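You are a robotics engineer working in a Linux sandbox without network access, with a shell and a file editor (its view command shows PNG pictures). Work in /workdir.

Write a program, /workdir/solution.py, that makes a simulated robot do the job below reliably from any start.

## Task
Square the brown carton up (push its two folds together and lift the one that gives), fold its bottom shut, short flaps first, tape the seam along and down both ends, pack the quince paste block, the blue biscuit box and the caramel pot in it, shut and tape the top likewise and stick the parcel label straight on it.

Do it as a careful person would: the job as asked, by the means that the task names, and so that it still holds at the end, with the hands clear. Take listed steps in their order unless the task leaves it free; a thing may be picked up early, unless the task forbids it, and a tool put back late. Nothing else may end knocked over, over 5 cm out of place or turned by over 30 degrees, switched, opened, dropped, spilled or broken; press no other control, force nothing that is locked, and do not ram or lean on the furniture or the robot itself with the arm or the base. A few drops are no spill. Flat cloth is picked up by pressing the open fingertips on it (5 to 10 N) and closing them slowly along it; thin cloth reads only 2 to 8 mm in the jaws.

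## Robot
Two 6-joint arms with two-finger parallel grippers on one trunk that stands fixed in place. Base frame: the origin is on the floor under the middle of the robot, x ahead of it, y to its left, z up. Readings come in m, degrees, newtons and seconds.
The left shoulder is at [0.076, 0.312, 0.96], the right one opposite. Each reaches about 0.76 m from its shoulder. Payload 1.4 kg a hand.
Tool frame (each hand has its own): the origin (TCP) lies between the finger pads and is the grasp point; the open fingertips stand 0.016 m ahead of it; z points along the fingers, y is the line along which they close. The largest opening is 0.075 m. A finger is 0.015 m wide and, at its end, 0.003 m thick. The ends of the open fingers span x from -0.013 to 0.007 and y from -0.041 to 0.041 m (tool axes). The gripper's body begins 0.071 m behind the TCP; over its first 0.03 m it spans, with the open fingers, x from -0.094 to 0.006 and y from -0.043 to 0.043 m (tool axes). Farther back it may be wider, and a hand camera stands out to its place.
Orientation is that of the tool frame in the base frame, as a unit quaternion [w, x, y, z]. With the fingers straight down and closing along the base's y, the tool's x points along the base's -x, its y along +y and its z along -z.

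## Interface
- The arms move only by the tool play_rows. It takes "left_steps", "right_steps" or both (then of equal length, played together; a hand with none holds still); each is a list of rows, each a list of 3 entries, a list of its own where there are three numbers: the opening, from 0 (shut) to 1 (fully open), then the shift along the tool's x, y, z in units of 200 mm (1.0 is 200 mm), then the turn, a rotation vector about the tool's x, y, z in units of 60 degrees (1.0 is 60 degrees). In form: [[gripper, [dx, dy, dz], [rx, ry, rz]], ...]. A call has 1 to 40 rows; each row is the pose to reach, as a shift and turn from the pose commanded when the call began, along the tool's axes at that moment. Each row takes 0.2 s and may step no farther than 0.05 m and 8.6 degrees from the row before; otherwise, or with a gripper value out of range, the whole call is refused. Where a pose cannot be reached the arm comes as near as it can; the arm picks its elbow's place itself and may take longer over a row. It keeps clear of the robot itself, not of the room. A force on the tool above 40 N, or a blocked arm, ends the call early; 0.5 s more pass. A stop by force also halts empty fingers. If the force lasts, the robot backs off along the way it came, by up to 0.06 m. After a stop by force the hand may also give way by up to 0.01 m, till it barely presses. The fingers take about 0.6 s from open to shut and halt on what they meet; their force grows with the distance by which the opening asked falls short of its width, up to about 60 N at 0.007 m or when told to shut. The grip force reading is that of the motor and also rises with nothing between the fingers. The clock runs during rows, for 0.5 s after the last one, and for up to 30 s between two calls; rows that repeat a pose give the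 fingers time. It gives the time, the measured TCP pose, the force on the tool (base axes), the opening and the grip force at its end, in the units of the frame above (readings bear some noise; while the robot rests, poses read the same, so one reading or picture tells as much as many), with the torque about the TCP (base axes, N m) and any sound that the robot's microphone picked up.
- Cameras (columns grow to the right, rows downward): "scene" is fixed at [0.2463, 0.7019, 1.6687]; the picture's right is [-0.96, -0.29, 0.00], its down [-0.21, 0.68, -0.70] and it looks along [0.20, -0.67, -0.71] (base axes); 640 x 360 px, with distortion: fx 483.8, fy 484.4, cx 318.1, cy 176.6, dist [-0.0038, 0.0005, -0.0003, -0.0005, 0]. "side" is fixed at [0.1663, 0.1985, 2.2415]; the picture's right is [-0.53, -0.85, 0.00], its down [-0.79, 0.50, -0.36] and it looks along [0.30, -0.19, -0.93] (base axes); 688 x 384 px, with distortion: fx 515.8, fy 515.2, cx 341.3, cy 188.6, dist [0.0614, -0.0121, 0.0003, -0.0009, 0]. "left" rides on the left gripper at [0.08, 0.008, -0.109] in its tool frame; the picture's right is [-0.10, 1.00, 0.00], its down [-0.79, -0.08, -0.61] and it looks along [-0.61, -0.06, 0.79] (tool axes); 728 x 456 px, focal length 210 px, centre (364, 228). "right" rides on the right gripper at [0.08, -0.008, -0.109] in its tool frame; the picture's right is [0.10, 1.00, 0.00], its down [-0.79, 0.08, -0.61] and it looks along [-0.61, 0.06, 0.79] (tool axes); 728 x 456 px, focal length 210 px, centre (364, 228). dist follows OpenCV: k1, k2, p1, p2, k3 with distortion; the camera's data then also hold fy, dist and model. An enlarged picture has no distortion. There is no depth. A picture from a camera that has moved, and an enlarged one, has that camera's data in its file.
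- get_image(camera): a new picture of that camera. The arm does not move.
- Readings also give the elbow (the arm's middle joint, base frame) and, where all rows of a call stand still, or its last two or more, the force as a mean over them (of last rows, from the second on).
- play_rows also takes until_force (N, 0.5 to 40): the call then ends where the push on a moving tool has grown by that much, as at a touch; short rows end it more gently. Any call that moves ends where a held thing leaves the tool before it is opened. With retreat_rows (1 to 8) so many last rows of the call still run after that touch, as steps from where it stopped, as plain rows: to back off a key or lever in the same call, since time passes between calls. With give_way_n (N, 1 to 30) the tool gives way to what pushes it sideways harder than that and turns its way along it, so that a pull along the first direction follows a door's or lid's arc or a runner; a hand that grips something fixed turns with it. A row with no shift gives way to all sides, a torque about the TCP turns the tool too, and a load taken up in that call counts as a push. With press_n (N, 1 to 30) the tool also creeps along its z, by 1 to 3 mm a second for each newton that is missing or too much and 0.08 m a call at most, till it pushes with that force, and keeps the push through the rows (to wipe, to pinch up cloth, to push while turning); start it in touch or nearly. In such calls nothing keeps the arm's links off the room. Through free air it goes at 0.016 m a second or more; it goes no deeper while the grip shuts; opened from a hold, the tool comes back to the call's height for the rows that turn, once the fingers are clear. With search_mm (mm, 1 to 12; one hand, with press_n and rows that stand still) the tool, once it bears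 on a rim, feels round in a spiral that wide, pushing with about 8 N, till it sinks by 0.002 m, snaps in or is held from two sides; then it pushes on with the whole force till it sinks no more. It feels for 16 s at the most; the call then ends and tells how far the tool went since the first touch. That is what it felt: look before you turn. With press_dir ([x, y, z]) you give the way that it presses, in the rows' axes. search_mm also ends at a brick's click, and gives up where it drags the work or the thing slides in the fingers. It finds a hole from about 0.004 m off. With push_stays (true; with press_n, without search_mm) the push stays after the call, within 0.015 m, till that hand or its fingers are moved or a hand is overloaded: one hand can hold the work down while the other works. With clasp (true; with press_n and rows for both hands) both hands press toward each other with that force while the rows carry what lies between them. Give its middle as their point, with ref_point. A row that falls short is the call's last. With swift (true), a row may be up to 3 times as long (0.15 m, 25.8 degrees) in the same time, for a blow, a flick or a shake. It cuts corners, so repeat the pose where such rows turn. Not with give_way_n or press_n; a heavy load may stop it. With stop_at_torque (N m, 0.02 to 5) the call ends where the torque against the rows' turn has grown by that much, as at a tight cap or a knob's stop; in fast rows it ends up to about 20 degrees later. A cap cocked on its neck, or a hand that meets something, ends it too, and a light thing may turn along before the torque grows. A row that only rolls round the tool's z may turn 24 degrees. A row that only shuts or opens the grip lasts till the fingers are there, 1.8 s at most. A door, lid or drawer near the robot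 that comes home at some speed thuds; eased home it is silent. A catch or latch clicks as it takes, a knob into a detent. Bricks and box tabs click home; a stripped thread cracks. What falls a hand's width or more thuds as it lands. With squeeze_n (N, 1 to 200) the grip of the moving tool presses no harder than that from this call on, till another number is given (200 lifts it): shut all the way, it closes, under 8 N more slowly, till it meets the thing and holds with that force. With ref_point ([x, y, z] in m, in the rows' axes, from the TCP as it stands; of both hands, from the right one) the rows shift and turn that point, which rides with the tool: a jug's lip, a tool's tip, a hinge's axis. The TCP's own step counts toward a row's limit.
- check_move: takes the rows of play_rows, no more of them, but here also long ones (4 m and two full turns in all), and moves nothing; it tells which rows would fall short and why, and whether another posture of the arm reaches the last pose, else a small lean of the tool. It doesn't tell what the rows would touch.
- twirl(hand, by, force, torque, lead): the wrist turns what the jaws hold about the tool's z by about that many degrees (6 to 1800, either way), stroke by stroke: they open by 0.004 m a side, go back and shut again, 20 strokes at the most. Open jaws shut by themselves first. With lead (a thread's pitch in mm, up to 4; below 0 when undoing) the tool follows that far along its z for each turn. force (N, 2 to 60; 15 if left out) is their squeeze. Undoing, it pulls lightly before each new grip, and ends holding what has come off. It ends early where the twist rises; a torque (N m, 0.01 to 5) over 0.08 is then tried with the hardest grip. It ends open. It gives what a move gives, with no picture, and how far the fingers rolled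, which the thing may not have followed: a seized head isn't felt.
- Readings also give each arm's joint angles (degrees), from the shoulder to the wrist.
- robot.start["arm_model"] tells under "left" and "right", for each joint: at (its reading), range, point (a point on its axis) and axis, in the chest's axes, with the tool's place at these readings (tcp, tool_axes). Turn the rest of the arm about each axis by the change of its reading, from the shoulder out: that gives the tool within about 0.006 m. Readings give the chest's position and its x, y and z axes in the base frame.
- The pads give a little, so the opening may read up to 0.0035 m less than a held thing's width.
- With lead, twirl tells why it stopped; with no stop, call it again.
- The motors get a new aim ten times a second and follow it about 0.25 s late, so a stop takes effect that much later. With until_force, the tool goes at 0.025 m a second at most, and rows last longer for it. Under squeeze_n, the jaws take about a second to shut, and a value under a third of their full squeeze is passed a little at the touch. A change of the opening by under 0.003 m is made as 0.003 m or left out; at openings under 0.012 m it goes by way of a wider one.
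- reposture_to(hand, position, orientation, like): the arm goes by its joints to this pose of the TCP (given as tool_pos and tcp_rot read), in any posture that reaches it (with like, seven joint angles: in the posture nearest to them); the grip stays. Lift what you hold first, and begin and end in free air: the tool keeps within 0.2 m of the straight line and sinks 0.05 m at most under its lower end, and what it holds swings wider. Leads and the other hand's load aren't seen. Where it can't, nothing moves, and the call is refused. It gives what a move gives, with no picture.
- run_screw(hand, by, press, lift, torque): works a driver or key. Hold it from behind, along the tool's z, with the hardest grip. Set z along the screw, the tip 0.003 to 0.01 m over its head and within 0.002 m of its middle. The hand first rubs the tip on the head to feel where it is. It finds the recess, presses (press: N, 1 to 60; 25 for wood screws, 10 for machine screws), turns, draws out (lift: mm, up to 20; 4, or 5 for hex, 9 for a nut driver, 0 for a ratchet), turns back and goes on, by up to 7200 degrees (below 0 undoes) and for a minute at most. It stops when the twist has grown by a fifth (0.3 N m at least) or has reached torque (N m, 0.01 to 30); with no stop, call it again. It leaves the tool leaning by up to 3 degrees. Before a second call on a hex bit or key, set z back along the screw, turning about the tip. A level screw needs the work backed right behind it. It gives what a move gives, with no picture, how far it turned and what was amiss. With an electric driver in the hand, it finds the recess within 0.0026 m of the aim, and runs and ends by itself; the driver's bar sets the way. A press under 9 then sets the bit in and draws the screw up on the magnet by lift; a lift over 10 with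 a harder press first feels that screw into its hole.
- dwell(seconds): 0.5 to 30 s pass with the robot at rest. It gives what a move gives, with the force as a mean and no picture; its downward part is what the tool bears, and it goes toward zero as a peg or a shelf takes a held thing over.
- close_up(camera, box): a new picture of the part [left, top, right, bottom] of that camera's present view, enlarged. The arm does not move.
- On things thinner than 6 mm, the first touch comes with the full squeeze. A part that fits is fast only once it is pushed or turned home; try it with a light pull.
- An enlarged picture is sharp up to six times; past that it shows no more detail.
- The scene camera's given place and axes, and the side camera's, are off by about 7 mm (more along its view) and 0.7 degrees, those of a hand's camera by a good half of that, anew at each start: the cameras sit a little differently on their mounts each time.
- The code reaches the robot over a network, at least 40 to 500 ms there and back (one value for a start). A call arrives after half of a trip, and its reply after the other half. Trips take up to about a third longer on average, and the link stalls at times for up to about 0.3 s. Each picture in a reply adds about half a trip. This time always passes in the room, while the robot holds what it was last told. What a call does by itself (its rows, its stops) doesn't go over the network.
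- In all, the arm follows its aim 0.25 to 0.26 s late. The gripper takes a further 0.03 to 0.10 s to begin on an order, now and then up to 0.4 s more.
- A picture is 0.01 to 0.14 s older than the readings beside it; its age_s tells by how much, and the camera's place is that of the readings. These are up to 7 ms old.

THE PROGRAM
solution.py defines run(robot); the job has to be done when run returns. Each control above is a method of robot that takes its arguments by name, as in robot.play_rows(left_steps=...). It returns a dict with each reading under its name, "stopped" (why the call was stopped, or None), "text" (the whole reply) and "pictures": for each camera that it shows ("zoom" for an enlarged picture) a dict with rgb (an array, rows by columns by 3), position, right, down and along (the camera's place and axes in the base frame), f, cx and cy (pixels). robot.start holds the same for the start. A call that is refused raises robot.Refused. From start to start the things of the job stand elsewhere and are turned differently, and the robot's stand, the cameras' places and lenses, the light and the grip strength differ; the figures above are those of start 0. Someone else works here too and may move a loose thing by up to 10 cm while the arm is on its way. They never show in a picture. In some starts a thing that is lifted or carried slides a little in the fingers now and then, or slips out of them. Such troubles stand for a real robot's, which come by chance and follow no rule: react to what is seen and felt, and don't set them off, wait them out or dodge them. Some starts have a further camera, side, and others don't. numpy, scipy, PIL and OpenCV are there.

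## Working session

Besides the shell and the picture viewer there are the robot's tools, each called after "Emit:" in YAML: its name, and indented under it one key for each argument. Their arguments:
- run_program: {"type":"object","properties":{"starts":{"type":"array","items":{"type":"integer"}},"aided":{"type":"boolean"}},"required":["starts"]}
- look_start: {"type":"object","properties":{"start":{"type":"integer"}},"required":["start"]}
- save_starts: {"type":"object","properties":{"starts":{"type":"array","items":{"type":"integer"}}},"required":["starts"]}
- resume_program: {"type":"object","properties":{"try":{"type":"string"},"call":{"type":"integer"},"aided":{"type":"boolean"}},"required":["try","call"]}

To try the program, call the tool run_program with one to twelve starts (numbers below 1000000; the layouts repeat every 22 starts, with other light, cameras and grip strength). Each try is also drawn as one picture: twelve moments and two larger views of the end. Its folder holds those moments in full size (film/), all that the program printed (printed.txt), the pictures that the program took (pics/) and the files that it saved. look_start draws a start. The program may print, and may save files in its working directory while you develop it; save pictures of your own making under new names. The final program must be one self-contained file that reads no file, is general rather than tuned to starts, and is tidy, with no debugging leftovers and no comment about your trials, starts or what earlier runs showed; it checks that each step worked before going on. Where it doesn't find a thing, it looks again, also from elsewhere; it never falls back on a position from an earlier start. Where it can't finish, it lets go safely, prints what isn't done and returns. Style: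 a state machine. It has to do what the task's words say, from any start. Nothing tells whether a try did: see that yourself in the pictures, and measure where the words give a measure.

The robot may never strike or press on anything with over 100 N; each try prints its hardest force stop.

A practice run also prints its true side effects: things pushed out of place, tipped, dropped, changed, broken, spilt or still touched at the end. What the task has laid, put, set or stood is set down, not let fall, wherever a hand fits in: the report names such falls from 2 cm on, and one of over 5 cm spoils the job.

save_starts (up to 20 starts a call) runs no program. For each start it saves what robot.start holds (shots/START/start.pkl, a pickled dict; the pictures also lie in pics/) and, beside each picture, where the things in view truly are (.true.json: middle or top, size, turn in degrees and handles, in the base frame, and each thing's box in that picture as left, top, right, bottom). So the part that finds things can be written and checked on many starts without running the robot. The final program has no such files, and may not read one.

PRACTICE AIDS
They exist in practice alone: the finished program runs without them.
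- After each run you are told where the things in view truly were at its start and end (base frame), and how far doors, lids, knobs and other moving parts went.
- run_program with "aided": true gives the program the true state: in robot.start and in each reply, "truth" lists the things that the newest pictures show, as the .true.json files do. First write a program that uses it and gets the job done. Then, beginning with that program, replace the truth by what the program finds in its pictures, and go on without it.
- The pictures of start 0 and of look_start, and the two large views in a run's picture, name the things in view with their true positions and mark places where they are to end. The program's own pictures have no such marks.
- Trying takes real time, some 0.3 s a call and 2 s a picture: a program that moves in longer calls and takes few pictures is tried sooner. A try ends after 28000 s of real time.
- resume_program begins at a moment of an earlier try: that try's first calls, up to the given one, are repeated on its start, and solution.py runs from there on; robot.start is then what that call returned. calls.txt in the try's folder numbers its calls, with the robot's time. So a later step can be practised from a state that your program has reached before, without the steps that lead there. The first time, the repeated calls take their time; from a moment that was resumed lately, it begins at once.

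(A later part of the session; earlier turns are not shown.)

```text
truly, at the start (base frame, m): brown carton middle [0.452, -0.273, 0.742], turned -72.0 degrees; quince paste block middle [0.382, -0.014, 0.758], turned -116.0 degrees; brown carton inside top [0.409, -0.287, 0.813], turned -72.0 degrees; blue biscuit box middle [0.452, 0.155, 0.761], turned -137.0 degrees; caramel pot middle [0.536, 0.048, 0.764], turned -176.0 degrees; parcel label middle [0.684, -0.047, 0.815], turned -108.0 degrees; brown carton left bottom flap middle [0.362, -0.266, 0.748], turned to 0.0 degrees (shut 90.0, open 0.0); brown carton front bottom flap middle [0.37, -0.3, 0.742], turned to 0.0 degrees (shut 90.0, open 0.0); brown carton left wall middle [0.441, -0.24, 0.748], turned to 2.0 degrees (shut 90.0, open 0.0); brown carton back bottom flap middle [0.413, -0.433, 0.751], turned to 0.0 degrees (shut 90.0, open 0.0); brown carton left top flap middle [0.519, -0.214, 0.748], turned to 0.0 degrees (shut 90.0, open 0.0); brown carton right bottom flap middle [0.428, -0.465, 0.744], turned to -0.0 degrees (shut 90.0, open 0.0); brown carton back wall middle [0.495, -0.406, 0.751], turned to 178.0 degrees (shut 90.0, open 0.0); brown carton front top flap middle [0.534, -0.246, 0.742], turned to 0.0 degrees (shut 90.0, open 0.0); brown carton right wall middle [0.506, -0.44, 0.744], turned to 2.0 degrees (shut 90.0, open 0.0); brown carton back top flap middle [0.577, -0.379, 0.751], turned to 0.0 degrees (shut 90.0, open 0.0)
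truly, at the end (base frame, m): brown carton middle [0.47, 0.027, 0.792], turned 19.0 degrees; quince paste block middle [0.512, -0.038, 0.806], turned -161.0 degrees; caramel pot middle [0.435, -0.066, 0.771], turned 114.0 degrees; parcel label middle [0.684, -0.047, 0.815], turned -108.0 degrees; brown carton front top flap middle [0.479, 0.0, 0.865], turned to 51.9 degrees (shut 90.0, open 0.0); brown carton left top flap middle [0.426, -0.064, 0.841], turned to 87.2 degrees (shut 90.0, open 0.0); brown carton back top flap middle [0.509, -0.083, 0.865], turned to 51.5 degrees (shut 90.0, open 0.0); brown carton left wall middle [0.393, -0.076, 0.792], turned to 89.5 degrees (shut 90.0, open 0.0); brown carton back wall middle [0.518, -0.109, 0.792], turned to 90.5 degrees (shut 90.0, open 0.0); brown carton right top flap middle [0.561, -0.018, 0.841], turned to 87.2 degrees (shut 90.0, open 0.0)
truly, parts that move: brown carton left bottom flap turns from 90 (shut) to 0 (open) degrees: 0 at the start, 0 to 117.8 on the way, 89.7 at the end; brown carton front bottom flap turns from 90 (shut) to 0 (open) degrees: 0 at the start, -0.1 to 90.4 on the way, 90 at the end; brown carton left wall turns from 90 (shut) to 0 (open) degrees: 2 at the start, 2 to 135 on the way, 89.5 at the end; brown carton back bottom flap turns from 90 (shut) to 0 (open) degrees: 0 at the start, -11.8 to 90.4 on the way, 90 at the end; brown carton left top flap turns from 90 (shut) to 0 (open) degrees: 0 at the start, -78.3 to 117.5 on the way, 87.2 at the end; brown carton right bottom flap turns from 90 (shut) to 0 (open) degrees: -0 at the start, -0 to 117.7 on the way, 89.7 at the end; brown carton back wall turns from 90 (shut) to 0 (open) degrees: 178 at the start, 45 to 178 on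 the way, 90.5 at the end; brown carton front top flap turns from 90 (shut) to 0 (open) degrees: 0 at the start, -22.1 to 90.4 on the way, 51.9 at the end
!544[the gun has slipped] !626[stopped in row 28 (right hand): the held thing left the tool] !759[the gun is not back in its place] !897[the gun is not back in its place] !1029[the gun is not back in its place] !1084[stopped in row 7 (right hand): the held thing left the tool;] 32 6

start 138: the program ran to its end; ended at 974 s after 532 calls; force stops 0; side effects: none; picture: runs/130_start138/film.png
truly, at the start (base frame, m): brown carton middle [0.489, -0.178, 0.742], turned -119.0 degrees; quince paste block middle [0.386, 0.178, 0.758], turned -8.0 degrees; brown carton inside top [0.45, -0.156, 0.813], turned -119.0 degrees; blue biscuit box middle [0.517, 0.248, 0.761], turned 111.0 degrees; caramel pot middle [0.55, 0.028, 0.764], turned -96.0 degrees; parcel label middle [0.678, 0.137, 0.815], turned -62.0 degrees; brown carton back bottom flap middle [0.345, -0.258, 0.751], turned to 0.0 degrees (shut 90.0, open 0.0); brown carton right bottom flap middle [0.331, -0.29, 0.744], turned to -0.0 degrees (shut 90.0, open 0.0); brown carton front bottom flap middle [0.413, -0.136, 0.742], turned to 0.0 degrees (shut 90.0, open 0.0); brown carton back wall middle [0.421, -0.3, 0.751], turned to 178.0 degrees (shut 90.0, open 0.0); brown carton left bottom flap middle [0.434, -0.107, 0.748], turned to 0.0 degrees (shut 90.0, open 0.0); brown carton left wall middle [0.506, -0.147, 0.748], turned to 2.0 degrees (shut 90.0, open 0.0); brown carton back top flap middle [0.496, -0.342, 0.751], turned to 0.0 degrees (shut 90.0, open 0.0); brown carton front top flap middle [0.564, -0.22, 0.742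], turned to 0.0 degrees (shut 90.0, open 0.0); brown carton left top flap middle [0.578, -0.188, 0.748], turned to 0.0 degrees (shut 90.0, open 0.0); red tape gun middle [0.579, -0.483, 0.769], turned 14.0 degrees
truly, at the end (base frame, m): brown carton middle [0.505, -0.108, 0.792], turned -9.0 degrees; quince paste block middle [0.507, -0.184, 0.806], turned 171.0 degrees; brown carton inside top [0.493, -0.178, 0.748], turned -9.0 degrees; blue biscuit box middle [0.524, -0.186, 0.768], turned 171.0 degrees; caramel pot middle [0.431, -0.171, 0.771], turned -75.0 degrees; parcel label middle [0.498, -0.15, 0.846], turned -98.0 degrees; brown carton left top flap middle [0.423, -0.167, 0.839], turned to 89.9 degrees (shut 90.0, open 0.0); brown carton back top flap middle [0.488, -0.214, 0.843], turned to 90.2 degrees (shut 90.0, open 0.0); brown carton back wall middle [0.483, -0.25, 0.792], turned to 90.4 degrees (shut 90.0, open 0.0); brown carton left wall middle [0.388, -0.162, 0.792], turned to 89.6 degrees (shut 90.0, open 0.0); brown carton front top flap middle [0.499, -0.143, 0.843], turned to 90.2 degrees (shut 90.0, open 0.0); brown carton right top flap middle [0.564, -0.19, 0.839], turned to 89.9 degrees (shut 90.0, open 0.0); brown carton left bottom flap middle [0.423, -0.167, 0.745], turned to 89.7 degrees (shut 90.0, open 0.0); brown carton back bottom flap middle [0.488, -0.214, 0.742], turned to 90.0 degrees (shut 90.0, open 0.0); brown carton right wall middle [0.599, -0.196, 0.792], turned to 89.6 degrees (shut 90.0, open 0.0); brown carton front bottom flap middle [0.499, -0.143, 0.742], turned to 90.0 degrees (shut 90.0, open 0.0)
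truly, parts that move: brown carton back bottom flap turns from 90 (shut) to 0 (open) degrees: 0 at the start, -12.6 to 90.3 on the way, 90 at the end; brown carton right bottom flap turns from 90 (shut) to 0 (open) degrees: -0 at the start, -0 to 117.9 on the way, 89.7 at the end; brown carton front bottom flap turns from 90 (shut) to 0 (open) degrees: 0 at the start, -0.9 to 90.4 on the way, 90 at the end; brown carton back wall turns from 90 (shut) to 0 (open) degrees: 178 at the start, 45 to 178 on the way, 90.4 at the end; brown carton left bottom flap turns from 90 (shut) to 0 (open) degrees: 0 at the start, 0 to 117.8 on the way, 89.7 at the end; brown carton left wall turns from 90 (shut) to 0 (open) degrees: 2 at the start, 2 to 135 on the way, 89.6 at the end; brown carton back top flap turns from 90 (shut) to 0 (open) degrees: 0 at the start, -16.6 to 90.4 on the way, 90.2 at the end; brown carton front top flap turns from 90 (shut) to 0 (open) degrees: 0 at the start, -20.9 to 90.4 on the way, 90.2 at the end
smooth run 20 8

start 139: the program ran to its end; ended at 964 s after 579 calls; force stops 0; side effects: none; picture: runs/130_start139/film.png
truly, at the start (base frame, m): brown carton middle [0.415, -0.142, 0.742], turned -82.0 degrees; quince paste block middle [0.509, 0.036, 0.758], turned -140.0 degrees; brown carton inside top [0.371, -0.148, 0.813], turned -82.0 degrees; blue biscuit box middle [0.568, 0.183, 0.761], turned -59.0 degrees; caramel pot middle [0.398, 0.159, 0.764], turned 95.0 degrees; parcel label middle [0.699, 0.11, 0.815], turned -101.0 degrees; brown carton left bottom flap middle [0.329, -0.118, 0.748], turned to 0.0 degrees (shut 90.0, open 0.0); brown carton front bottom flap middle [0.33, -0.153, 0.742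], turned to 0.0 degrees (shut 90.0, open 0.0); brown carton left wall middle [0.411, -0.107, 0.748], turned to 2.0 degrees (shut 90.0, open 0.0); brown carton back bottom flap middle [0.348, -0.292, 0.751], turned to 0.0 degrees (shut 90.0, open 0.0); brown carton back wall middle [0.434, -0.28, 0.751], turned to 178.0 degrees (shut 90.0, open 0.0); brown carton left top flap middle [0.492, -0.096, 0.748], turned to 0.0 degrees (shut 90.0, open 0.0); brown carton front top flap middle [0.501, -0.13, 0.742], turned to 0.0 degrees (shut 90.0, open 0.0); brown carton back top flap middle [0.52, -0.269, 0.751], turned to 0.0 degrees (shut 90.0, open 0.0)
truly, at the end (base frame, m): brown carton middle [0.488, -0.168, 0.792], turned -17.0 degrees; quince paste block middle [0.488, -0.245, 0.806], turned -17.0 degrees; brown carton inside top [0.467, -0.237, 0.748], turned -17.0 degrees; blue biscuit box middle [0.497, -0.247, 0.768], turned 163.0 degrees; caramel pot middle [0.408, -0.223, 0.771], turned 108.0 degrees; parcel label middle [0.477, -0.207, 0.845], turned -106.0 degrees; brown carton back top flap middle [0.457, -0.272, 0.843], turned to 90.2 degrees (shut 90.0, open 0.0); brown carton left top flap middle [0.399, -0.217, 0.839], turned to 89.9 degrees (shut 90.0, open 0.0); brown carton back wall middle [0.447, -0.306, 0.792], turned to 90.1 degrees (shut 90.0, open 0.0); brown carton front top flap middle [0.478, -0.202, 0.843], turned to 90.2 degrees (shut 90.0, open 0.0); brown carton left wall middle [0.365, -0.207, 0.792], turned to 89.9 degrees (shut 90.0, open 0.0); brown carton right top flap middle [0.536, -0.257, 0.839], turned to 89.9 degrees (shut 90.0, open 0.0); brown carton left bottom flap middle [0.399, -0.217, 0.745], turned to 89.7 degrees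 (shut 90.0, open 0.0); brown carton back bottom flap middle [0.457, -0.272, 0.742], turned to 90.0 degrees (shut 90.0, open 0.0); brown carton right wall middle [0.57, -0.267, 0.792], turned to 89.9 degrees (shut 90.0, open 0.0); brown carton front bottom flap middle [0.478, -0.202, 0.742], turned to 90.0 degrees (shut 90.0, open 0.0)
truly, parts that move: brown carton left bottom flap turns from 90 (shut) to 0 (open) degrees: 0 at the start, 0 to 117.7 on the way, 89.7 at the end; brown carton front bottom flap turns from 90 (shut) to 0 (open) degrees: 0 at the start, 0 to 90.4 on the way, 90 at the end; brown carton left wall turns from 90 (shut) to 0 (open) degrees: 2 at the start, 2 to 135 on the way, 89.9 at the end; brown carton back bottom flap turns from 90 (shut) to 0 (open) degrees: 0 at the start, -11.5 to 90.4 on the way, 90 at the end; brown carton back wall turns from 90 (shut) to 0 (open) degrees: 178 at the start, 45 to 178 on the way, 90.1 at the end; brown carton left top flap turns from 90 (shut) to 0 (open) degrees: 0 at the start, -78.2 to 117.4 on the way, 89.9 at the end; brown carton front top flap turns from 90 (shut) to 0 (open) degrees: 0 at the start, -17.1 to 90.4 on the way, 90.2 at the end; brown carton back top flap turns from 90 (shut) to 0 (open) degrees: 0 at the start, -15.3 to 90.4 on the way, 90.2 at the end
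smooth run 21 8

start 140: the program ran to its end; ended at 1237 s after 663 calls; force stops 0; side effects: none; picture: runs/130_start140/film.png
truly, at the start (base frame, m): brown carton middle [0.541, -0.153, 0.742], turned -90.0 degrees; quince paste block middle [0.768, 0.151, 0.758], turned 88.0 degrees; brown carton inside top [0.496, -0.153, 0.813], turned -90.0 degrees; blue biscuit box middle [0.496, 0.056, 0.761], turned -56.0 degrees; caramel pot middle [0.485, 0.167, 0.764], turned -101.0 degrees; parcel label middle [0.756, -0.034, 0.815], turned -100.0 degrees; brown carton left bottom flap middle [0.458, -0.118, 0.748], turned to 0.0 degrees (shut 90.0, open 0.0); brown carton front bottom flap middle [0.454, -0.153, 0.742], turned to 0.0 degrees (shut 90.0, open 0.0); brown carton back bottom flap middle [0.455, -0.293, 0.751], turned to 0.0 degrees (shut 90.0, open 0.0); brown carton left wall middle [0.541, -0.118, 0.748], turned to 2.0 degrees (shut 90.0, open 0.0); brown carton right bottom flap middle [0.459, -0.328, 0.744], turned to -0.0 degrees (shut 90.0, open 0.0); brown carton back wall middle [0.541, -0.293, 0.751], turned to 178.0 degrees (shut 90.0, open 0.0); brown carton right wall middle [0.542, -0.328, 0.744], turned to 2.0 degrees (shut 90.0, open 0.0); brown carton left top flap middle [0.623, -0.117, 0.748], turned to 0.0 degrees (shut 90.0, open 0.0); brown carton front top flap middle [0.627, -0.152, 0.742], turned to 0.0 degrees (shut 90.0, open 0.0); brown carton back top flap middle [0.628, -0.292, 0.751], turned to 0.0 degrees (shut 90.0, open 0.0)
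truly, at the end (base frame, m): brown carton middle [0.511, -0.155, 0.792], turned -14.0 degrees; quince paste block middle [0.512, -0.226, 0.806], turned -14.0 degrees; brown carton inside top [0.494, -0.224, 0.748], turned -14.0 degrees; blue biscuit box middle [0.522, -0.232, 0.768], turned -14.0 degrees; caramel pot middle [0.43, -0.21, 0.771], turned -115.0 degrees; parcel label middle [0.506, -0.198, 0.845], turned -104.0 degrees; brown carton left top flap middle [0.425, -0.207, 0.839], turned to 89.9 degrees (shut 90.0, open 0.0); brown carton back top flap middle [0.485, -0.259, 0.843], turned to 90.2 degrees (shut 90.0, open 0.0); brown carton left wall middle [0.39, -0.198, 0.792], turned to 89.8 degrees (shut 90.0, open 0.0); brown carton back wall middle [0.476, -0.294, 0.792], turned to 90.2 degrees (shut 90.0, open 0.0); brown carton front top flap middle [0.502, -0.189, 0.843], turned to 90.2 degrees (shut 90.0, open 0.0); brown carton right top flap middle [0.563, -0.242, 0.839], turned to 89.9 degrees (shut 90.0, open 0.0); brown carton left bottom flap middle [0.425, -0.207, 0.745], turned to 89.7 degrees (shut 90.0, open 0.0); brown carton back bottom flap middle [0.485, -0.259, 0.742], turned to 90.0 degrees (shut 90.0, open 0.0); brown carton right wall middle [0.597, -0.25, 0.792], turned to 89.8 degrees (shut 90.0, open 0.0); brown carton front bottom flap middle [0.502, -0.189, 0.742], turned to 90.0 degrees (shut 90.0, open 0.0)
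truly, parts that move: brown carton left bottom flap turns from 90 (shut) to 0 (open) degrees: 0 at the start, 0 to 118 on the way, 89.7 at the end; brown carton front bottom flap turns from 90 (shut) to 0 (open) degrees: 0 at the start, -16.7 to 90.4 on the way, 90 at the end; brown carton back bottom flap turns from 90 (shut) to 0 (open) degrees: 0 at the start, -11.9 to 90.4 on the way, 90 at the end; brown carton left wall turns from 90 (shut) to 0 (open) degrees: 2 at the start, 2 to 135 on the way, 89.8 at the end; brown carton right bottom flap turns from 90 (shut) to 0 (open) degrees: -0 at the start, -0 to 117.2 on the way, 89.7 at the end; brown carton back wall turns from 90 (shut) to 0 (open) degrees: 178 at the start, 45 to 178 on the way, 90.2 at the end; brown carton right wall turns from 90 (shut) to 0 (open) degrees: 2 at the start, 2 to 135 on the way, 89.8 at the end; brown carton left top flap turns from 90 (shut) to 0 (open) degrees: 0 at the start, -76.2 to 117.6 on the way, 89.9 at the end
smooth run 23 8

start 141: the program ran to its end; ended at 1081 s after 670 calls; force stops 0; side effects: none; picture: runs/130_start141/film.png
truly, at the start (base frame, m): brown carton middle [0.526, -0.291, 0.742], turned -65.0 degrees; quince paste block middle [0.567, -0.072, 0.758], turned 159.0 degrees; brown carton inside top [0.485, -0.31, 0.813], turned -65.0 degrees; blue biscuit box middle [0.532, 0.201, 0.761], turned -177.0 degrees; caramel pot middle [0.506, 0.053, 0.764], turned 170.0 degrees; parcel label middle [0.722, 0.013, 0.815], turned -65.0 degrees; brown carton left bottom flap middle [0.436, -0.294, 0.748], turned to 0.0 degrees (shut 90.0, open 0.0); brown carton front bottom flap middle [0.448, -0.328, 0.742], turned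 to 0.0 degrees (shut 90.0, open 0.0); brown carton left wall middle [0.511, -0.259, 0.748], turned to 2.0 degrees (shut 90.0, open 0.0); brown carton back bottom flap middle [0.507, -0.454, 0.751], turned to 0.0 degrees (shut 90.0, open 0.0); brown carton left top flap middle [0.585, -0.224, 0.748], turned to 0.0 degrees (shut 90.0, open 0.0); brown carton right bottom flap middle [0.526, -0.484, 0.744], turned to -0.0 degrees (shut 90.0, open 0.0); brown carton back wall middle [0.585, -0.418, 0.751], turned to 178.0 degrees (shut 90.0, open 0.0); brown carton front top flap middle [0.604, -0.254, 0.742], turned to 0.0 degrees (shut 90.0, open 0.0); brown carton right wall middle [0.6, -0.45, 0.744], turned to 2.0 degrees (shut 90.0, open 0.0); brown carton back top flap middle [0.663, -0.381, 0.751], turned to 0.0 degrees (shut 90.0, open 0.0)
truly, at the end (base frame, m): brown carton middle [0.518, -0.146, 0.792], turned -15.0 degrees; quince paste block middle [0.517, -0.223, 0.806], turned -15.0 degrees; brown carton inside top [0.5, -0.216, 0.748], turned -15.0 degrees; blue biscuit box middle [0.524, -0.223, 0.767], turned -15.0 degrees; caramel pot middle [0.442, -0.203, 0.771], turned 126.0 degrees; parcel label middle [0.51, -0.189, 0.845], turned -105.0 degrees; brown carton left top flap middle [0.431, -0.197, 0.839], turned to 89.9 degrees (shut 90.0, open 0.0); brown carton back top flap middle [0.49, -0.25, 0.843], turned to 90.2 degrees (shut 90.0, open 0.0); brown carton left wall middle [0.396, -0.188, 0.792], turned to 90.2 degrees (shut 90.0, open 0.0); brown carton back wall middle [0.481, -0.285, 0.792], turned to 89.8 degrees (shut 90.0, open 0.0); brown carton front top flap middle [0.509, -0.181, 0.843], turned to 90.2 degrees (shut 90.0,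 open 0.0); brown carton right top flap middle [0.568, -0.234, 0.839], turned to 89.9 degrees (shut 90.0, open 0.0); brown carton left bottom flap middle [0.431, -0.197, 0.745], turned to 89.7 degrees (shut 90.0, open 0.0); brown carton back bottom flap middle [0.49, -0.25, 0.742], turned to 90.0 degrees (shut 90.0, open 0.0); brown carton right wall middle [0.603, -0.243, 0.792], turned to 90.2 degrees (shut 90.0, open 0.0); brown carton front bottom flap middle [0.509, -0.181, 0.742], turned to 90.0 degrees (shut 90.0, open 0.0)
truly, parts that move: brown carton left bottom flap turns from 90 (shut) to 0 (open) degrees: 0 at the start, -0.1 to 117.7 on the way, 89.7 at the end; brown carton front bottom flap turns from 90 (shut) to 0 (open) degrees: 0 at the start, -1.4 to 90.4 on the way, 90 at the end; brown carton left wall turns from 90 (shut) to 0 (open) degrees: 2 at the start, 2 to 135 on the way, 90.2 at the end; brown carton back bottom flap turns from 90 (shut) to 0 (open) degrees: 0 at the start, -12 to 90.4 on the way, 90 at the end; brown carton left top flap turns from 90 (shut) to 0 (open) degrees: 0 at the start, -74.1 to 117.7 on the way, 89.9 at the end; brown carton right bottom flap turns from 90 (shut) to 0 (open) degrees: -0 at the start, -0 to 117.4 on the way, 89.7 at the end; brown carton back wall turns from 90 (shut) to 0 (open) degrees: 178 at the start, 45 to 178 on the way, 89.8 at the end; brown carton front top flap turns from 90 (shut) to 0 (open) degrees: 0 at the start, -22.9 to 90.4 on the way, 90.2 at the end
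smooth run 21 8

start 142: the program ran to its end; ended at 1028 s after 537 calls; force stops 0; side effects: none; picture: runs/130_start142/film.png
truly, at the start (base frame, m): brown carton middle [0.455, -0.154, 0.742], turned -81.0 degrees; quince paste block middle [0.459, 0.045, 0.758], turned -88.0 degrees; brown carton inside top [0.411, -0.161, 0.813], turned -81.0 degrees; blue biscuit box middle [0.495, 0.232, 0.761], turned -64.0 degrees; caramel pot middle [0.326, 0.126, 0.764], turned -66.0 degrees; parcel label middle [0.642, 0.044, 0.815], turned -95.0 degrees; brown carton left bottom flap middle [0.368, -0.133, 0.748], turned to 0.0 degrees (shut 90.0, open 0.0); brown carton front bottom flap middle [0.37, -0.168, 0.742], turned to 0.0 degrees (shut 90.0, open 0.0); brown carton left wall middle [0.45, -0.119, 0.748], turned to 2.0 degrees (shut 90.0, open 0.0); brown carton back bottom flap middle [0.393, -0.306, 0.751], turned to 0.0 degrees (shut 90.0, open 0.0); brown carton right bottom flap middle [0.403, -0.34, 0.744], turned to -0.0 degrees (shut 90.0, open 0.0); brown carton back wall middle [0.478, -0.292, 0.751], turned to 178.0 degrees (shut 90.0, open 0.0); brown carton left top flap middle [0.531, -0.106, 0.748], turned to 0.0 degrees (shut 90.0, open 0.0); brown carton front top flap middle [0.541, -0.14, 0.742], turned to 0.0 degrees (shut 90.0, open 0.0); brown carton right wall middle [0.484, -0.327, 0.744], turned to 2.0 degrees (shut 90.0, open 0.0); brown carton back top flap middle [0.563, -0.278, 0.751], turned to 0.0 degrees (shut 90.0, open 0.0)
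truly, at the end (base frame, m): brown carton middle [0.51, -0.101, 0.792], turned -8.0 degrees; quince paste block middle [0.52, -0.175, 0.806], turned 172.0 degrees; brown carton inside top [0.5, -0.172, 0.748], turned -8.0 degrees; blue biscuit box middle [0.526, -0.176, 0.767], turned 172.0 degrees; caramel pot middle [0.438, -0.165, 0.771], turned -60.0 degrees; parcel label middle [0.506, -0.143, 0.845], turned -98.0 degrees; brown carton left top flap middle [0.43, -0.161, 0.839], turned to 89.9 degrees (shut 90.0, open 0.0); brown carton back top flap middle [0.496, -0.208, 0.843], turned to 90.2 degrees (shut 90.0, open 0.0); brown carton left wall middle [0.395, -0.157, 0.792], turned to 89.3 degrees (shut 90.0, open 0.0); brown carton back wall middle [0.491, -0.243, 0.792], turned to 90.7 degrees (shut 90.0, open 0.0); brown carton front top flap middle [0.505, -0.136, 0.843], turned to 90.2 degrees (shut 90.0, open 0.0); brown carton right top flap middle [0.571, -0.183, 0.839], turned to 89.9 degrees (shut 90.0, open 0.0); brown carton left bottom flap middle [0.43, -0.161, 0.745], turned to 89.7 degrees (shut 90.0, open 0.0); brown carton back bottom flap middle [0.496, -0.208, 0.742], turned to 90.0 degrees (shut 90.0, open 0.0); red tape gun middle [0.502, -0.505, 0.769], turned -5.0 degrees; brown carton right wall middle [0.606, -0.188, 0.792], turned to 89.3 degrees (shut 90.0, open 0.0)
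truly, parts that move: brown carton left bottom flap turns from 90 (shut) to 0 (open) degrees: 0 at the start, 0 to 117.4 on the way, 89.7 at the end; brown carton front bottom flap turns from 90 (shut) to 0 (open) degrees: 0 at the start, -0.2 to 90.4 on the way, 90 at the end; brown carton left wall turns from 90 (shut) to 0 (open) degrees: 2 at the start, 2 to 135 on the way, 89.3 at the end; brown carton back bottom flap turns from 90 (shut) to 0 (open) degrees: 0 at the start, -12.4 to 90.4 on the way, 90 at the end; brown carton right bottom flap turns from 90 (shut) to 0 (open) degrees: -0 at the start, -0 to 117.1 on the way, 89.7 at the end; brown carton back wall turns from 90 (shut) to 0 (open) degrees: 178 at the start, 45 to 178 on the way, 90.7 at the end; brown carton left top flap turns from 90 (shut) to 0 (open) degrees: 0 at the start, -76 to 117.5 on the way, 89.9 at the end; brown carton front top flap turns from 90 (shut) to 0 (open) degrees: 0 at the start, -18.6 to 90.4 on the way, 90.2 at the end
smooth run 20 8

start 143: the program ran to its end; ended at 1127 s after 580 calls; force stops 0; side effects: none; picture: runs/130_start143/film.png
truly, at the start (base frame, m): brown carton middle [0.486, -0.162, 0.742], turned -90.0 degrees; quince paste block middle [0.439, 0.041, 0.758], turned -58.0 degrees; brown carton inside top [0.441, -0.161, 0.813], turned -90.0 degrees; blue biscuit box middle [0.517, 0.211, 0.761], turned 54.0 degrees; caramel pot middle [0.538, 0.083, 0.764], turned 161.0 degrees; parcel label middle [0.696, 0.039, 0.815], turned -100.0 degrees; brown carton left bottom flap middle [0.404, -0.126, 0.748], turned to 0.0 degrees (shut 90.0, open 0.0); brown carton front bottom flap middle [0.399, -0.161, 0.742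], turned to 0.0 degrees (shut 90.0, open 0.0); brown carton back bottom flap middle [0.399, -0.301, 0.751], turned to 0.0 degrees (shut 90.0, open 0.0); brown carton left wall middle [0.486, -0.127, 0.748], turned to 2.0 degrees (shut 90.0, open 0.0); brown carton right bottom flap middle [0.402, -0.336, 0.744], turned to -0.0 degrees (shut 90.0, open 0.0); brown carton back wall middle [0.485, -0.302, 0.751], turned to 178.0 degrees (shut 90.0, open 0.0); brown carton right wall middle [0.485, -0.337, 0.744], turned to 2.0 degrees (shut 90.0, open 0.0); brown carton left top flap middle [0.568, -0.127, 0.748], turned to 0.0 degrees (shut 90.0, open 0.0); brown carton front top flap middle [0.572, -0.162, 0.742], turned to 0.0 degrees (shut 90.0, open 0.0); brown carton back top flap middle [0.571, -0.302, 0.751], turned to 0.0 degrees (shut 90.0, open 0.0)
truly, at the end (base frame, m): brown carton middle [0.493, -0.108, 0.792], turned -9.0 degrees; quince paste block middle [0.501, -0.182, 0.806], turned 171.0 degrees; brown carton inside top [0.481, -0.178, 0.748], turned -9.0 degrees; blue biscuit box middle [0.508, -0.186, 0.768], turned 171.0 degrees; caramel pot middle [0.42, -0.173, 0.771], turned -177.0 degrees; parcel label middle [0.487, -0.152, 0.845], turned -99.0 degrees; brown carton left top flap middle [0.411, -0.167, 0.839], turned to 89.9 degrees (shut 90.0, open 0.0); brown carton back top flap middle [0.476, -0.214, 0.843], turned to 90.2 degrees (shut 90.0, open 0.0); brown carton back wall middle [0.47, -0.25, 0.792], turned to 90.3 degrees (shut 90.0, open 0.0); brown carton left wall middle [0.376, -0.162, 0.792], turned to 89.7 degrees (shut 90.0, open 0.0); brown carton front top flap middle [0.487, -0.143, 0.843], turned to 90.2 degrees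 (shut 90.0, open 0.0); brown carton right top flap middle [0.552, -0.19, 0.839], turned to 89.9 degrees (shut 90.0, open 0.0); brown carton left bottom flap middle [0.411, -0.167, 0.745], turned to 89.7 degrees (shut 90.0, open 0.0); brown carton right wall middle [0.587, -0.196, 0.792], turned to 89.7 degrees (shut 90.0, open 0.0); brown carton front bottom flap middle [0.487, -0.143, 0.742], turned to 90.0 degrees (shut 90.0, open 0.0); red tape gun middle [0.531, -0.539, 0.769], turned 26.0 degrees
truly, parts that move: brown carton left bottom flap turns from 90 (shut) to 0 (open) degrees: 0 at the start, 0 to 117.4 on the way, 89.7 at the end; brown carton front bottom flap turns from 90 (shut) to 0 (open) degrees: 0 at the start, -1.5 to 90.4 on the way, 90 at the end; brown carton back bottom flap turns from 90 (shut) to 0 (open) degrees: 0 at the start, -12.2 to 90.4 on the way, 90 at the end; brown carton left wall turns from 90 (shut) to 0 (open) degrees: 2 at the start, 2 to 135 on the way, 89.7 at the end; brown carton right bottom flap turns from 90 (shut) to 0 (open) degrees: -0 at the start, -0 to 116.9 on the way, 89.7 at the end; brown carton back wall turns from 90 (shut) to 0 (open) degrees: 178 at the start, 45 to 178 on the way, 90.3 at the end; brown carton right wall turns from 90 (shut) to 0 (open) degrees: 2 at the start, 2 to 135 on the way, 89.7 at the end; brown carton left top flap turns from 90 (shut) to 0 (open) degrees: 0 at the start, -77.7 to 117.6 on the way, 89.9 at the end
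smooth run 20 8

start 144: the program ran to its end; ended at 959 s after 563 calls; force stops 0; side effects: none; picture: runs/130_start144/film.png
truly, at the start (base frame, m): brown carton middle [0.411, -0.28, 0.742], turned -92.0 degrees; quince paste block middle [0.375, -0.099, 0.758], turned 145.0 degrees; brown carton inside top [0.367, -0.279, 0.813], turned -92.0 degrees; blue biscuit box middle [0.512, -0.082, 0.761], turned -44.0 degrees; caramel pot middle [0.483, 0.109, 0.764], turned -102.0 degrees; parcel label middle [0.651, -0.144, 0.815], turned -88.0 degrees; brown carton front bottom flap middle [0.325, -0.277, 0.742], turned to 0.0 degrees (shut 90.0, open 0.0); brown carton left bottom flap middle [0.33, -0.242, 0.748], turned to 0.0 degrees (shut 90.0, open 0.0); brown carton left wall middle [0.413, -0.245, 0.748], turned to 2.0 degrees (shut 90.0, open 0.0); brown carton back bottom flap middle [0.32, -0.417, 0.751], turned to 0.0 degrees (shut 90.0, open 0.0); brown carton back wall middle [0.406, -0.42, 0.751], turned to 178.0 degrees (shut 90.0, open 0.0); brown carton right bottom flap middle [0.322, -0.452, 0.744], turned to -0.0 degrees (shut 90.0, open 0.0); brown carton right wall middle [0.405, -0.455, 0.744], turned to 2.0 degrees (shut 90.0, open 0.0); brown carton left top flap middle [0.495, -0.248, 0.748], turned to 0.0 degrees (shut 90.0, open 0.0); brown carton front top flap middle [0.498, -0.284, 0.742], turned to 0.0 degrees (shut 90.0, open 0.0); brown carton back top flap middle [0.492, -0.423, 0.751], turned to 0.0 degrees (shut 90.0, open 0.0)
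truly, at the end (base frame, m): brown carton middle [0.501, -0.184, 0.792], turned -20.0 degrees; parcel label middle [0.489, -0.228, 0.845], turned -109.0 degrees; brown carton left top flap middle [0.41, -0.228, 0.839], turned to 89.9 degrees (shut 90.0, open 0.0); brown carton back top flap middle [0.466, -0.286, 0.843], turned to 90.2 degrees (shut 90.0, open 0.0); brown carton front top flap middle [0.489, -0.217, 0.843], turned to 90.2 degrees (shut 90.0, open 0.0); brown carton left wall middle [0.377, -0.216, 0.792], turned to 89.7 degrees (shut 90.0, open 0.0); brown carton back wall middle [0.454, -0.319, 0.792], turned to 90.3 degrees (shut 90.0, open 0.0); brown carton right top flap middle [0.544, -0.276, 0.839], turned to 89.9 degrees (shut 90.0, open 0.0); brown carton right wall middle [0.578, -0.288, 0.792], turned to 89.7 degrees (shut 90.0, open 0.0)
truly, parts that move: brown carton front bottom flap turns from 90 (shut) to 0 (open) degrees: 0 at the start, 0 to 90.4 on the way, 90 at the end; brown carton left bottom flap turns from 90 (shut) to 0 (open) degrees: 0 at the start, 0 to 117.6 on the way, 89.7 at the end; brown carton left wall turns from 90 (shut) to 0 (open) degrees: 2 at the start, 2 to 135 on the way, 89.7 at the end; brown carton back bottom flap turns from 90 (shut) to 0 (open) degrees: 0 at the start, -12.6 to 90.4 on the way, 90 at the end; brown carton back wall turns from 90 (shut) to 0 (open) degrees: 178 at the start, 45 to 178 on the way, 90.3 at the end; brown carton right bottom flap turns from 90 (shut) to 0 (open) degrees: -0 at the start, -0 to 117.6 on the way, 89.7 at the end; brown carton right wall turns from 90 (shut) to 0 (open) degrees: 2 at the start, 2 to 135 on the way, 89.7 at the end; brown carton left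 top flap turns from 90 (shut) to 0 (open) degrees: 0 at the start, -77.4 to 117.7 on the way, 89.9 at the end
smooth run 20 8

start 145: the program ran to its end; ended at 901 s after 543 calls; force stops 0; side effects: none; picture: runs/130_start145/film.png
truly, at the start (base frame, m): brown carton middle [0.475, -0.08, 0.742], turned -90.0 degrees; quince paste block middle [0.361, 0.182, 0.758], turned -178.0 degrees; brown carton inside top [0.43, -0.08, 0.813], turned -90.0 degrees; blue biscuit box middle [0.61, 0.275, 0.761], turned -114.0 degrees; caramel pot middle [0.45, 0.358, 0.764], turned 125.0 degrees; parcel label middle [0.665, 0.11, 0.815], turned -90.0 degrees; brown carton front bottom flap middle [0.389, -0.08, 0.742], turned to 0.0 degrees (shut 90.0, open 0.0); brown carton left bottom flap middle [0.393, -0.045, 0.748], turned to 0.0 degrees (shut 90.0, open 0.0); brown carton back bottom flap middle [0.389, -0.22, 0.751], turned to 0.0 degrees (shut 90.0, open 0.0); brown carton right bottom flap middle [0.393, -0.255, 0.744], turned to -0.0 degrees (shut 90.0, open 0.0); brown carton left wall middle [0.475, -0.045, 0.748], turned to 2.0 degrees (shut 90.0, open 0.0); brown carton back wall middle [0.475, -0.22, 0.751], turned to 178.0 degrees (shut 90.0, open 0.0); brown carton right wall middle [0.475, -0.255, 0.744], turned to 2.0 degrees (shut 90.0, open 0.0); brown carton left top flap middle [0.557, -0.045, 0.748], turned to 0.0 degrees (shut 90.0, open 0.0); brown carton front top flap middle [0.561, -0.08, 0.742], turned to 0.0 degrees (shut 90.0, open 0.0); brown carton back top flap middle [0.561, -0.22, 0.751], turned to 0.0 degrees (shut 90.0, open 0.0)
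truly, at the end (base frame, m): brown carton middle [0.496, -0.11, 0.792], turned -10.0 degrees; quince paste block middle [0.527, -0.189, 0.807], turned -10.0 degrees; brown carton inside top [0.483, -0.181, 0.748], turned -10.0 degrees; blue biscuit box middle [0.509, -0.19, 0.768], turned 170.0 degrees; caramel pot middle [0.424, -0.175, 0.771], turned 10.0 degrees; parcel label middle [0.489, -0.154, 0.845], turned -99.0 degrees; brown carton left top flap middle [0.413, -0.168, 0.839], turned to 89.9 degrees (shut 90.0, open 0.0); brown carton back top flap middle [0.477, -0.217, 0.843], turned to 90.2 degrees (shut 90.0, open 0.0); brown carton back wall middle [0.471, -0.252, 0.792], turned to 90.4 degrees (shut 90.0, open 0.0); brown carton left wall middle [0.378, -0.162, 0.792], turned to 89.6 degrees (shut 90.0, open 0.0); brown carton front top flap middle [0.489, -0.146, 0.843], turned to 90.2 degrees (shut 90.0, open 0.0); brown carton right top flap middle [0.553, -0.194, 0.839], turned to 89.9 degrees (shut 90.0, open 0.0); brown carton left bottom flap middle [0.413, -0.168, 0.745], turned to 89.7 degrees (shut 90.0, open 0.0); brown carton back bottom flap middle [0.477, -0.217, 0.742], turned to 90.0 degrees (shut 90.0, open 0.0); red tape gun middle [0.515, -0.471, 0.769], turned 8.0 degrees; brown carton right wall middle [0.588, -0.2, 0.792], turned to 89.6 degrees (shut 90.0, open 0.0)
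truly, parts that move: brown carton front bottom flap turns from 90 (shut) to 0 (open) degrees: 0 at the start, 0 to 90.4 on the way, 90 at the end; brown carton left bottom flap turns from 90 (shut) to 0 (open) degrees: 0 at the start, 0 to 117.9 on the way, 89.7 at the end; brown carton back bottom flap turns from 90 (shut) to 0 (open) degrees: 0 at the start, -12.9 to 90.4 on the way, 90 at the end; brown carton right bottom flap turns from 90 (shut) to 0 (open) degrees: -0 at the start, -0 to 117.6 on the way, 89.7 at the end; brown carton left wall turns from 90 (shut) to 0 (open) degrees: 2 at the start, 2 to 135 on the way, 89.6 at the end; brown carton back wall turns from 90 (shut) to 0 (open) degrees: 178 at the start, 45 to 178 on the way, 90.4 at the end; brown carton right wall turns from 90 (shut) to 0 (open) degrees: 2 at the start, 2 to 135 on the way, 89.6 at the end; brown carton left top flap turns from 90 (shut) to 0 (open) degrees: 0 at the start, -78.2 to 117.8 on the way, 89.9 at the end
smooth run 20 8
```

```bash
sed -n '/MARK tape5/,$p' /workdir/runs/130_start137/log.txt | cut -c1-170 | grep -v '^ *goods' | grep -v '^ T:' | grep -v '^$' | head -60
```

```text
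MARK tape500 t862
 slid (-1.5,0.2,7.2) 9 4.7 a1 [[84. 10.]] R?
 slid (-2.9,-0.1,6.5) 9 2.8 a1 [[71.  9.]] R(120,-149,31)T(117,-152,32,50,1,-1)
   confirm (3,0,0) 0.66 (4,0,0) 0.62
   hold (-58,3,5)
   [541 play_rows] heard: thud | stopped in row 6 (right hand): the held thing left the tool
 slid (0.0,0.0,0.0) 0 0.0 a-0 [[ 0. 33.]] R(153,17,-9)(?)
   at trouble L p(428,-162,863) e(87,-92,144) 33.7d F(0,-2,26) o29.0 | R p(623,-189,1032) e(1,-1,-4) 0.5d F(-6,1,-2) o0.0
tape: the gun has slipped
   box (494,-178,-8,89,52,87,52,87) e (-5,1,0,-0,2,-4,1,-1)  a0.97
MARK return_gun558 t948
   gun (734,-319,766)y-108 r-179 p-4 e(200,23,-249)(320,97,-315) tilt91 0.84
   draw gun 34 0.055
   gun (608,-312,769)y-108 r179 p-3 e(-7,-4,2)(-6,-4,3) tilt176 0.82
MARK shove574 t977
   confirm (-0,0,-0) 0.69 (-0,0,-0) 0.67
   box (494,-41,19,89,52,87,52,87) e (-5,1,1,0,0,-4,0,1)  a0.96
MARK return_gun586 t1003
   gun (609,-311,767)y-107 r179 p-4 e(-6,-3,-0)(-6,-3,-1) tilt176 0.85
   draw gun 50 0.014
   gun (574,-336,767)y-60 r-180 p-3 e(-3,-2,-0)(-3,-2,1) tilt176 0.89
   return -90 -80 0 (0.20,-0.34,-0.92) lift150
   gun (575,-336,766)y-61 r177 p-3 e(-2,-2,-1)(-1,-3,-1) tilt176 0.87
   gun (498,-607,787)y-43 r-94 p-20 e(-1,-2,-2)(-1,-1,-1) tilt90 0.81
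   return -35 -40 0.07 (0.60,-0.63,-0.50) lift150
   gun (497,-606,786)y-42 r-92 p-18 e(-2,-1,-3)(-3,-2,1) tilt90 0.74
   [626 play_rows] heard: thud | stopped in row 28 (right hand): the held thing left the tool
   at trouble L p(323,277,1071) e(-0,0,-0) 0.0d F(0,0,0) o74.9 | R p(417,-613,939) e(-0,-0,-0) 0.0d F(0,-0,0) o0.0
return_gun: stopped in row 28 (right hand): the held thing left the tool; the commanded pose is now the measured one
   box (494,-41,19,89,52,87,52,87) e (-5,1,0,-0,1,-3,1,1)  a0.97
MARK return_gun640 t1111
   gun (413,-610,767)y-54 r1 p1 e(-1,-1,-2)(-2,-3,-1) tilt0 0.94
   return 0 0 0.07 (0.30,-0.39,-0.87) lift90
   gun (413,-612,770)y-55 r1 p-1 e(-1,-3,1)(-1,-5,-1) tilt0 0.84
   gun (492,-609,768)y34 r1 p0 e(-0,5,-1)(1,4,-1) tilt0 0.90
   return 0 0 0.07 (0.41,0.29,-0.87) lift40
   gun (492,-608,773)y33 r-0 p-0 e(0,6,4)(1,6,4) tilt0 0.87
   gun (497,-609,768)y34 r-0 p0 e(-1,5,-1)(1,5,0) tilt0 0.91
   return 0 0 0.07 (0.41,0.27,-0.87) lift40
   gun (498,-608,772)y35 r-0 p-0 e(0,6,3)(2,5,2) tilt0 0.86
   gun (498,-608,768)y35 r-2 p0 e(-0,6,-1)(1,5,-0) tilt0 0.91
   return 0 0 0.07 (0.42,0.26,-0.87) lift40
   gun (499,-607,771)y35 r-0 p-1 e(1,7,2)(2,6,0) tilt0 0.85
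   gun (496,-606,768)y36 r-0 p0 e(0,5,-1)(1,5,-0) tilt0 0.91
   return 0 0 0.07 (0.40,0.29,-0.87) lift40
   gun (496,-604,771)y36 r0 p-1 e(0,7,2)(1,7,1) tilt0 0.84
   gun (497,-605,768)y37 r0 p0 e(-0,5,-1)(1,5,-1) tilt0 0.91
   return 0 0 0.07 (0.26,0.21,-0.94) lift40
   gun (499,-600,764)y38 r2 p-5 e(2,10,-5)(4,9,-14) tilt0 0.85
   at trouble L p(324,280,1074) e(-0,1,1) 0.5d F(-0,0,0) o74.9 | R p(442,-661,963) e(-1,2,-5) 0.7d F(5,-7,0) o65.8
return_gun: the gun is not back in its place
   box (494,-41,19,89,52,87,52,87) e (-5,1,0,-0,1,-5,1,1)  a0.97
MARK return_gun773 t1364
   gun (501,-608,768)y35 r-1 p0 e(1,5,-1)(1,4,-1) tilt0 0.91
   return 0 0 0.07 (0.42,0.27,-0.87) lift40
   gun (501,-606,771)y34 r-0 p-1 e(1,7,2)(2,6,0) tilt0 0.86
   gun (499,-605,767)y36 r-1 p-0 e(0,6,-2)(2,5,-2) tilt0 0.91
   return 0 0 0.07 (0.42,0.28,-0.87) lift40
   gun (499,-605,773)y35 r-1 p-0 e(0,6,4)(1,6,4) tilt0 0.86
   gun (497,-604,768)y37 r0 p0 e(-0,5,-1)(2,5,-1) tilt0 0.91
```

```bash
cd /workdir/runs; grep -B3 "right hand): the held thing" 118_start12[01]/log.txt | cut -c1-200 | head -20; grep -l "right hand): the held thing" */log.txt */printed.txt | tr '\n' ' '; sed -n '/^def take(/,/^def /p' /workdir/src/g_goods.py
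```

```text
118_start121/log.txt- slid (1.0,-0.6,7.6) 9 -10.7 a4 [[83.  6.]] R(125,-153,30)T(121,-156,32,49,0,-1)
118_start121/log.txt-   confirm (0,5,1) 0.82
118_start121/log.txt-   hold (-59,-6,8)
118_start121/log.txt:   [459 play_rows] heard: thud | stopped in row 5 (right hand): the held thing left the tool
095_start43/log.txt 097_start26/log.txt 097_start35/log.txt 097_start56/log.txt 099_start56/log.txt 118_start118/log.txt 118_start121/log.txt 127_start121/log.txt 130_start137/log.txt 018_start13/printed.txt 024_start13/printed.txt 028_start13/printed.txt 051_start13/printed.txt 054_start13/printed.txt 054_start9/printed.txt 095_start43/printed.txt 097_start26/printed.txt 097_start35/printed.txt 097_start56/printed.txt 099_start56/printed.txt 118_start118/printed.txt 127_start121/printed.txt 130_start137/printed.txt def take(scene, hand, name, choose, thickness, squeeze):
    rig = scene.rig
    S, G = hover(scene, hand, name, choose, opening_for(thickness))
    rig.move(hand, *[rig.eased(hand, shifted(S @ G, up * Z)) for up in (0.04, 0.025)], S @ G, step=0.015)
    rig.settle(within=0.003, **{hand: S @ G})
    rig.jaws(squeeze, **{hand: 0})
    if not 0.76 * thickness < rig.opening(hand) < thickness + 0.005:
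        raise Trouble(f"the {name} is not in the jaws")
    return S, G


def take_goods(scene, name, choose):
```

```bash
cd /workdir/runs; for d in 095_start43 097_start26 097_start35 097_start56 099_start56 118_start118; do echo == $d; grep -B2 -A1 "right hand): the held thing" $d/log.txt | cut -c1-150 | head -4; done; echo == 120;  grep -B5 "slipped" 118_start120/log.txt | cut -c1-200 | head -12; echo; for f in 130_start*/log.txt; do grep -A1 "^MARK tape" $f | grep slid | cut -c1-36 | tr '\n' ' '; echo; done
```

```text
== 095_start43
   at trouble L p(412,-29,984) e(2,-2,-1) 0.3d F(1,-1,0) o0.0 | R p(506,-534,889) e(-0,0,-0) 0.0d F(0,-0,1) o0.0
 T: sq89.9 bb=90 fb=90 ft=2 lb=90 rb=90 p(435,-183,861) x(0.00,0.00,-1.00) y(0.98,-0.19,0.00)
tape: stopped in row 5 (right hand): the held thing left the tool; the commanded pose is now the measured one
   taped (1.0,1.0,1.0,1.0,1.0,1.0,1.0,1.0,1.0,1.0,1.0,1.0)
== 097_start26
   at trouble L p(453,-89,981) e(1,-0,-4) 0.6d F(1,-1,0) o0.9 | R p(541,-637,831) e(-0,-0,-0) 0.0d F(-0,-1,2) o0.0
 T: sq90.0 bb=90 fb=90 ft=1 lb=90 rb=90 p(451,-246,861) x(-0.00,-0.00,-1.00) y(0.94,-0.35,-0.00)
tape: stopped in row 8 (right hand): the held thing left the tool; the commanded pose is now the measured one
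   taped (1.0,1.0,1.0,1.0,1.0,1.0,1.0,1.0,1.0,1.0,1.0,1.0)
== 097_start35
   at trouble L p(338,274,1077) e(3,0,1) 0.5d F(0,-0,-1) o44.6 | R p(486,-328,1077) e(-0,0,0) 0.0d F(0,-1,0) o0.0
 T: sq89.8 bb=90 bt=52 fb=90 ft=52 lb=90 lt=87 rt=87 p(483,-173,792) x(-0.00,0.00,1.00) y(-0.99,0.14,-0.00)
tape: stopped in row 16 (right hand): the held thing left the tool; the commanded pose is now the measured one
   taped (0.0,0.0,0.0,0.0,0.0,0.0,0.0,0.0,0.0,0.0,0.0,0.0)
== 097_start56
   at trouble L p(336,273,1064) e(-1,1,2) 0.3d F(1,0,1) o15.0 | R p(585,-166,909) e(-0,0,-0) 0.0d F(-0,-0,-2) o0.0
 T: sq89.6 bb=90 bt=90 fb=90 ft=90 lt=90 rt=90 p(498,-254,792) x(-0.00,0.00,1.00) y(-0.93,0.36,-0.00)
label: stopped in row 10 (right hand): the held thing left the tool; the commanded pose is now the measured one
   label (11.0,-10.8,-1.9) 0.00
== 099_start56
   at trouble L p(337,273,1060) e(0,1,-1) 0.2d F(1,-0,1) o74.5 | R p(566,-176,947) e(0,-0,0) 0.0d F(-2,-2,1) o0.0
 T: sq89.6 bb=90 bt=90 fb=90 ft=90 lb=90 lt=90 rt=90 p(383,128,792) x(0.00,0.00,1.00) y(0.99,0.12,-0.00)
label: stopped in row 14 (right hand): the held thing left the tool; the commanded pose is now the measured one
   label (20.7,19.3,-6.8) 0.03
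== 118_start118
   box (448,-289,-27,90,48,87,51,87) e (5,0,1,-1,1,-1,1,-1)  a0.87
MARK tape264 t441
   [286 play_rows] stopped in row 10 (right hand): the held thing left the tool

== 120
 slid (-4.4,0.7,-3.2) 8 -2.2 a-0 [[73. 11.]] R(222,-362,122)T(220,-360,125,-125,-118,89)
 slid (0.0,0.0,0.0) 0 0.0 a-0 [[ 0. 16.]] R(123,-146,41)T(172,-158,-89,97,-8,27)

   at trouble L p(335,273,1067) e(1,1,-3) 0.2d F(0,-0,-0) o0.0 | R p(488,-331,1053) e(-2,-2,-19) 4.9d F(3,-4,-1) o28.8
 T: sq89.6 bb=90 bt=90 ft=90 lb=90 lt=90 rt=90 p(499,-174,792) x(-0.00,0.00,1.00) y(-0.98,0.17,-0.00)
tape: the gun has slipped

 slid (-1.9,0.7,-1.1) 9 -1.4 a0 [[91  slid (-2.5,0.0,0.4) 9 0.1 a0 [[95.  
 slid (-2.4,-0.1,3.3) 9 0.9 a1 [[93.  slid (-3.6,0.8,4.8) 7 -2.1 a1 [[91. 
 slid (-1.3,4.8,-3.2) 9 -7.8 a1 [[87  slid (0.3,2.7,1.2) 9 0.6 a0 [[86. 1 
 slid (-2.6,-0.9,0.5) 9 0.5 a-0 [[81  slid (-1.5,0.2,7.2) 9 4.7 a1 [[84.  
 slid (2.3,2.4,-1.8) 9 -3.2 a0 [[91.  slid (1.9,2.8,-2.1) 9 -4.2 a0 [[93. 
 slid (-4.2,1.6,2.7) 9 -0.3 a1 [[69.  slid (-6.7,0.5,2.9) 9 5.3 a-1 [[84. 
 slid (2.6,-1.0,6.3) 9 -19.6 a5 [[73  slid (1.7,0.0,0.9) 9 -20.8 a5 [[76. 
 slid (-0.6,1.8,4.0) 9 -1.9 a1 [[93.  slid (0.6,2.7,7.1) 9 -21.0 a6 [[73. 
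 slid (-0.6,-0.5,-1.8) 9 -1.6 a-0 [[  slid (-0.4,-0.5,-4.9) 9 -2.6 a-0 [[ 
 slid (-1.8,-1.0,-0.5) 9 0.6 a-0 [[7  slid (-2.2,0.2,0.2) 9 -0.2 a0 [[86. 
 slid (-3.5,1.9,-0.4) 9 0.5 a-0 [[77  slid (-2.5,2.5,0.3) 9 -0.3 a0 [[73. 
 slid (0.0,2.4,-1.5) 9 -0.5 a-0 [[78  slid (0.9,2.2,-1.5) 9 0.7 a-0 [[77. 
```

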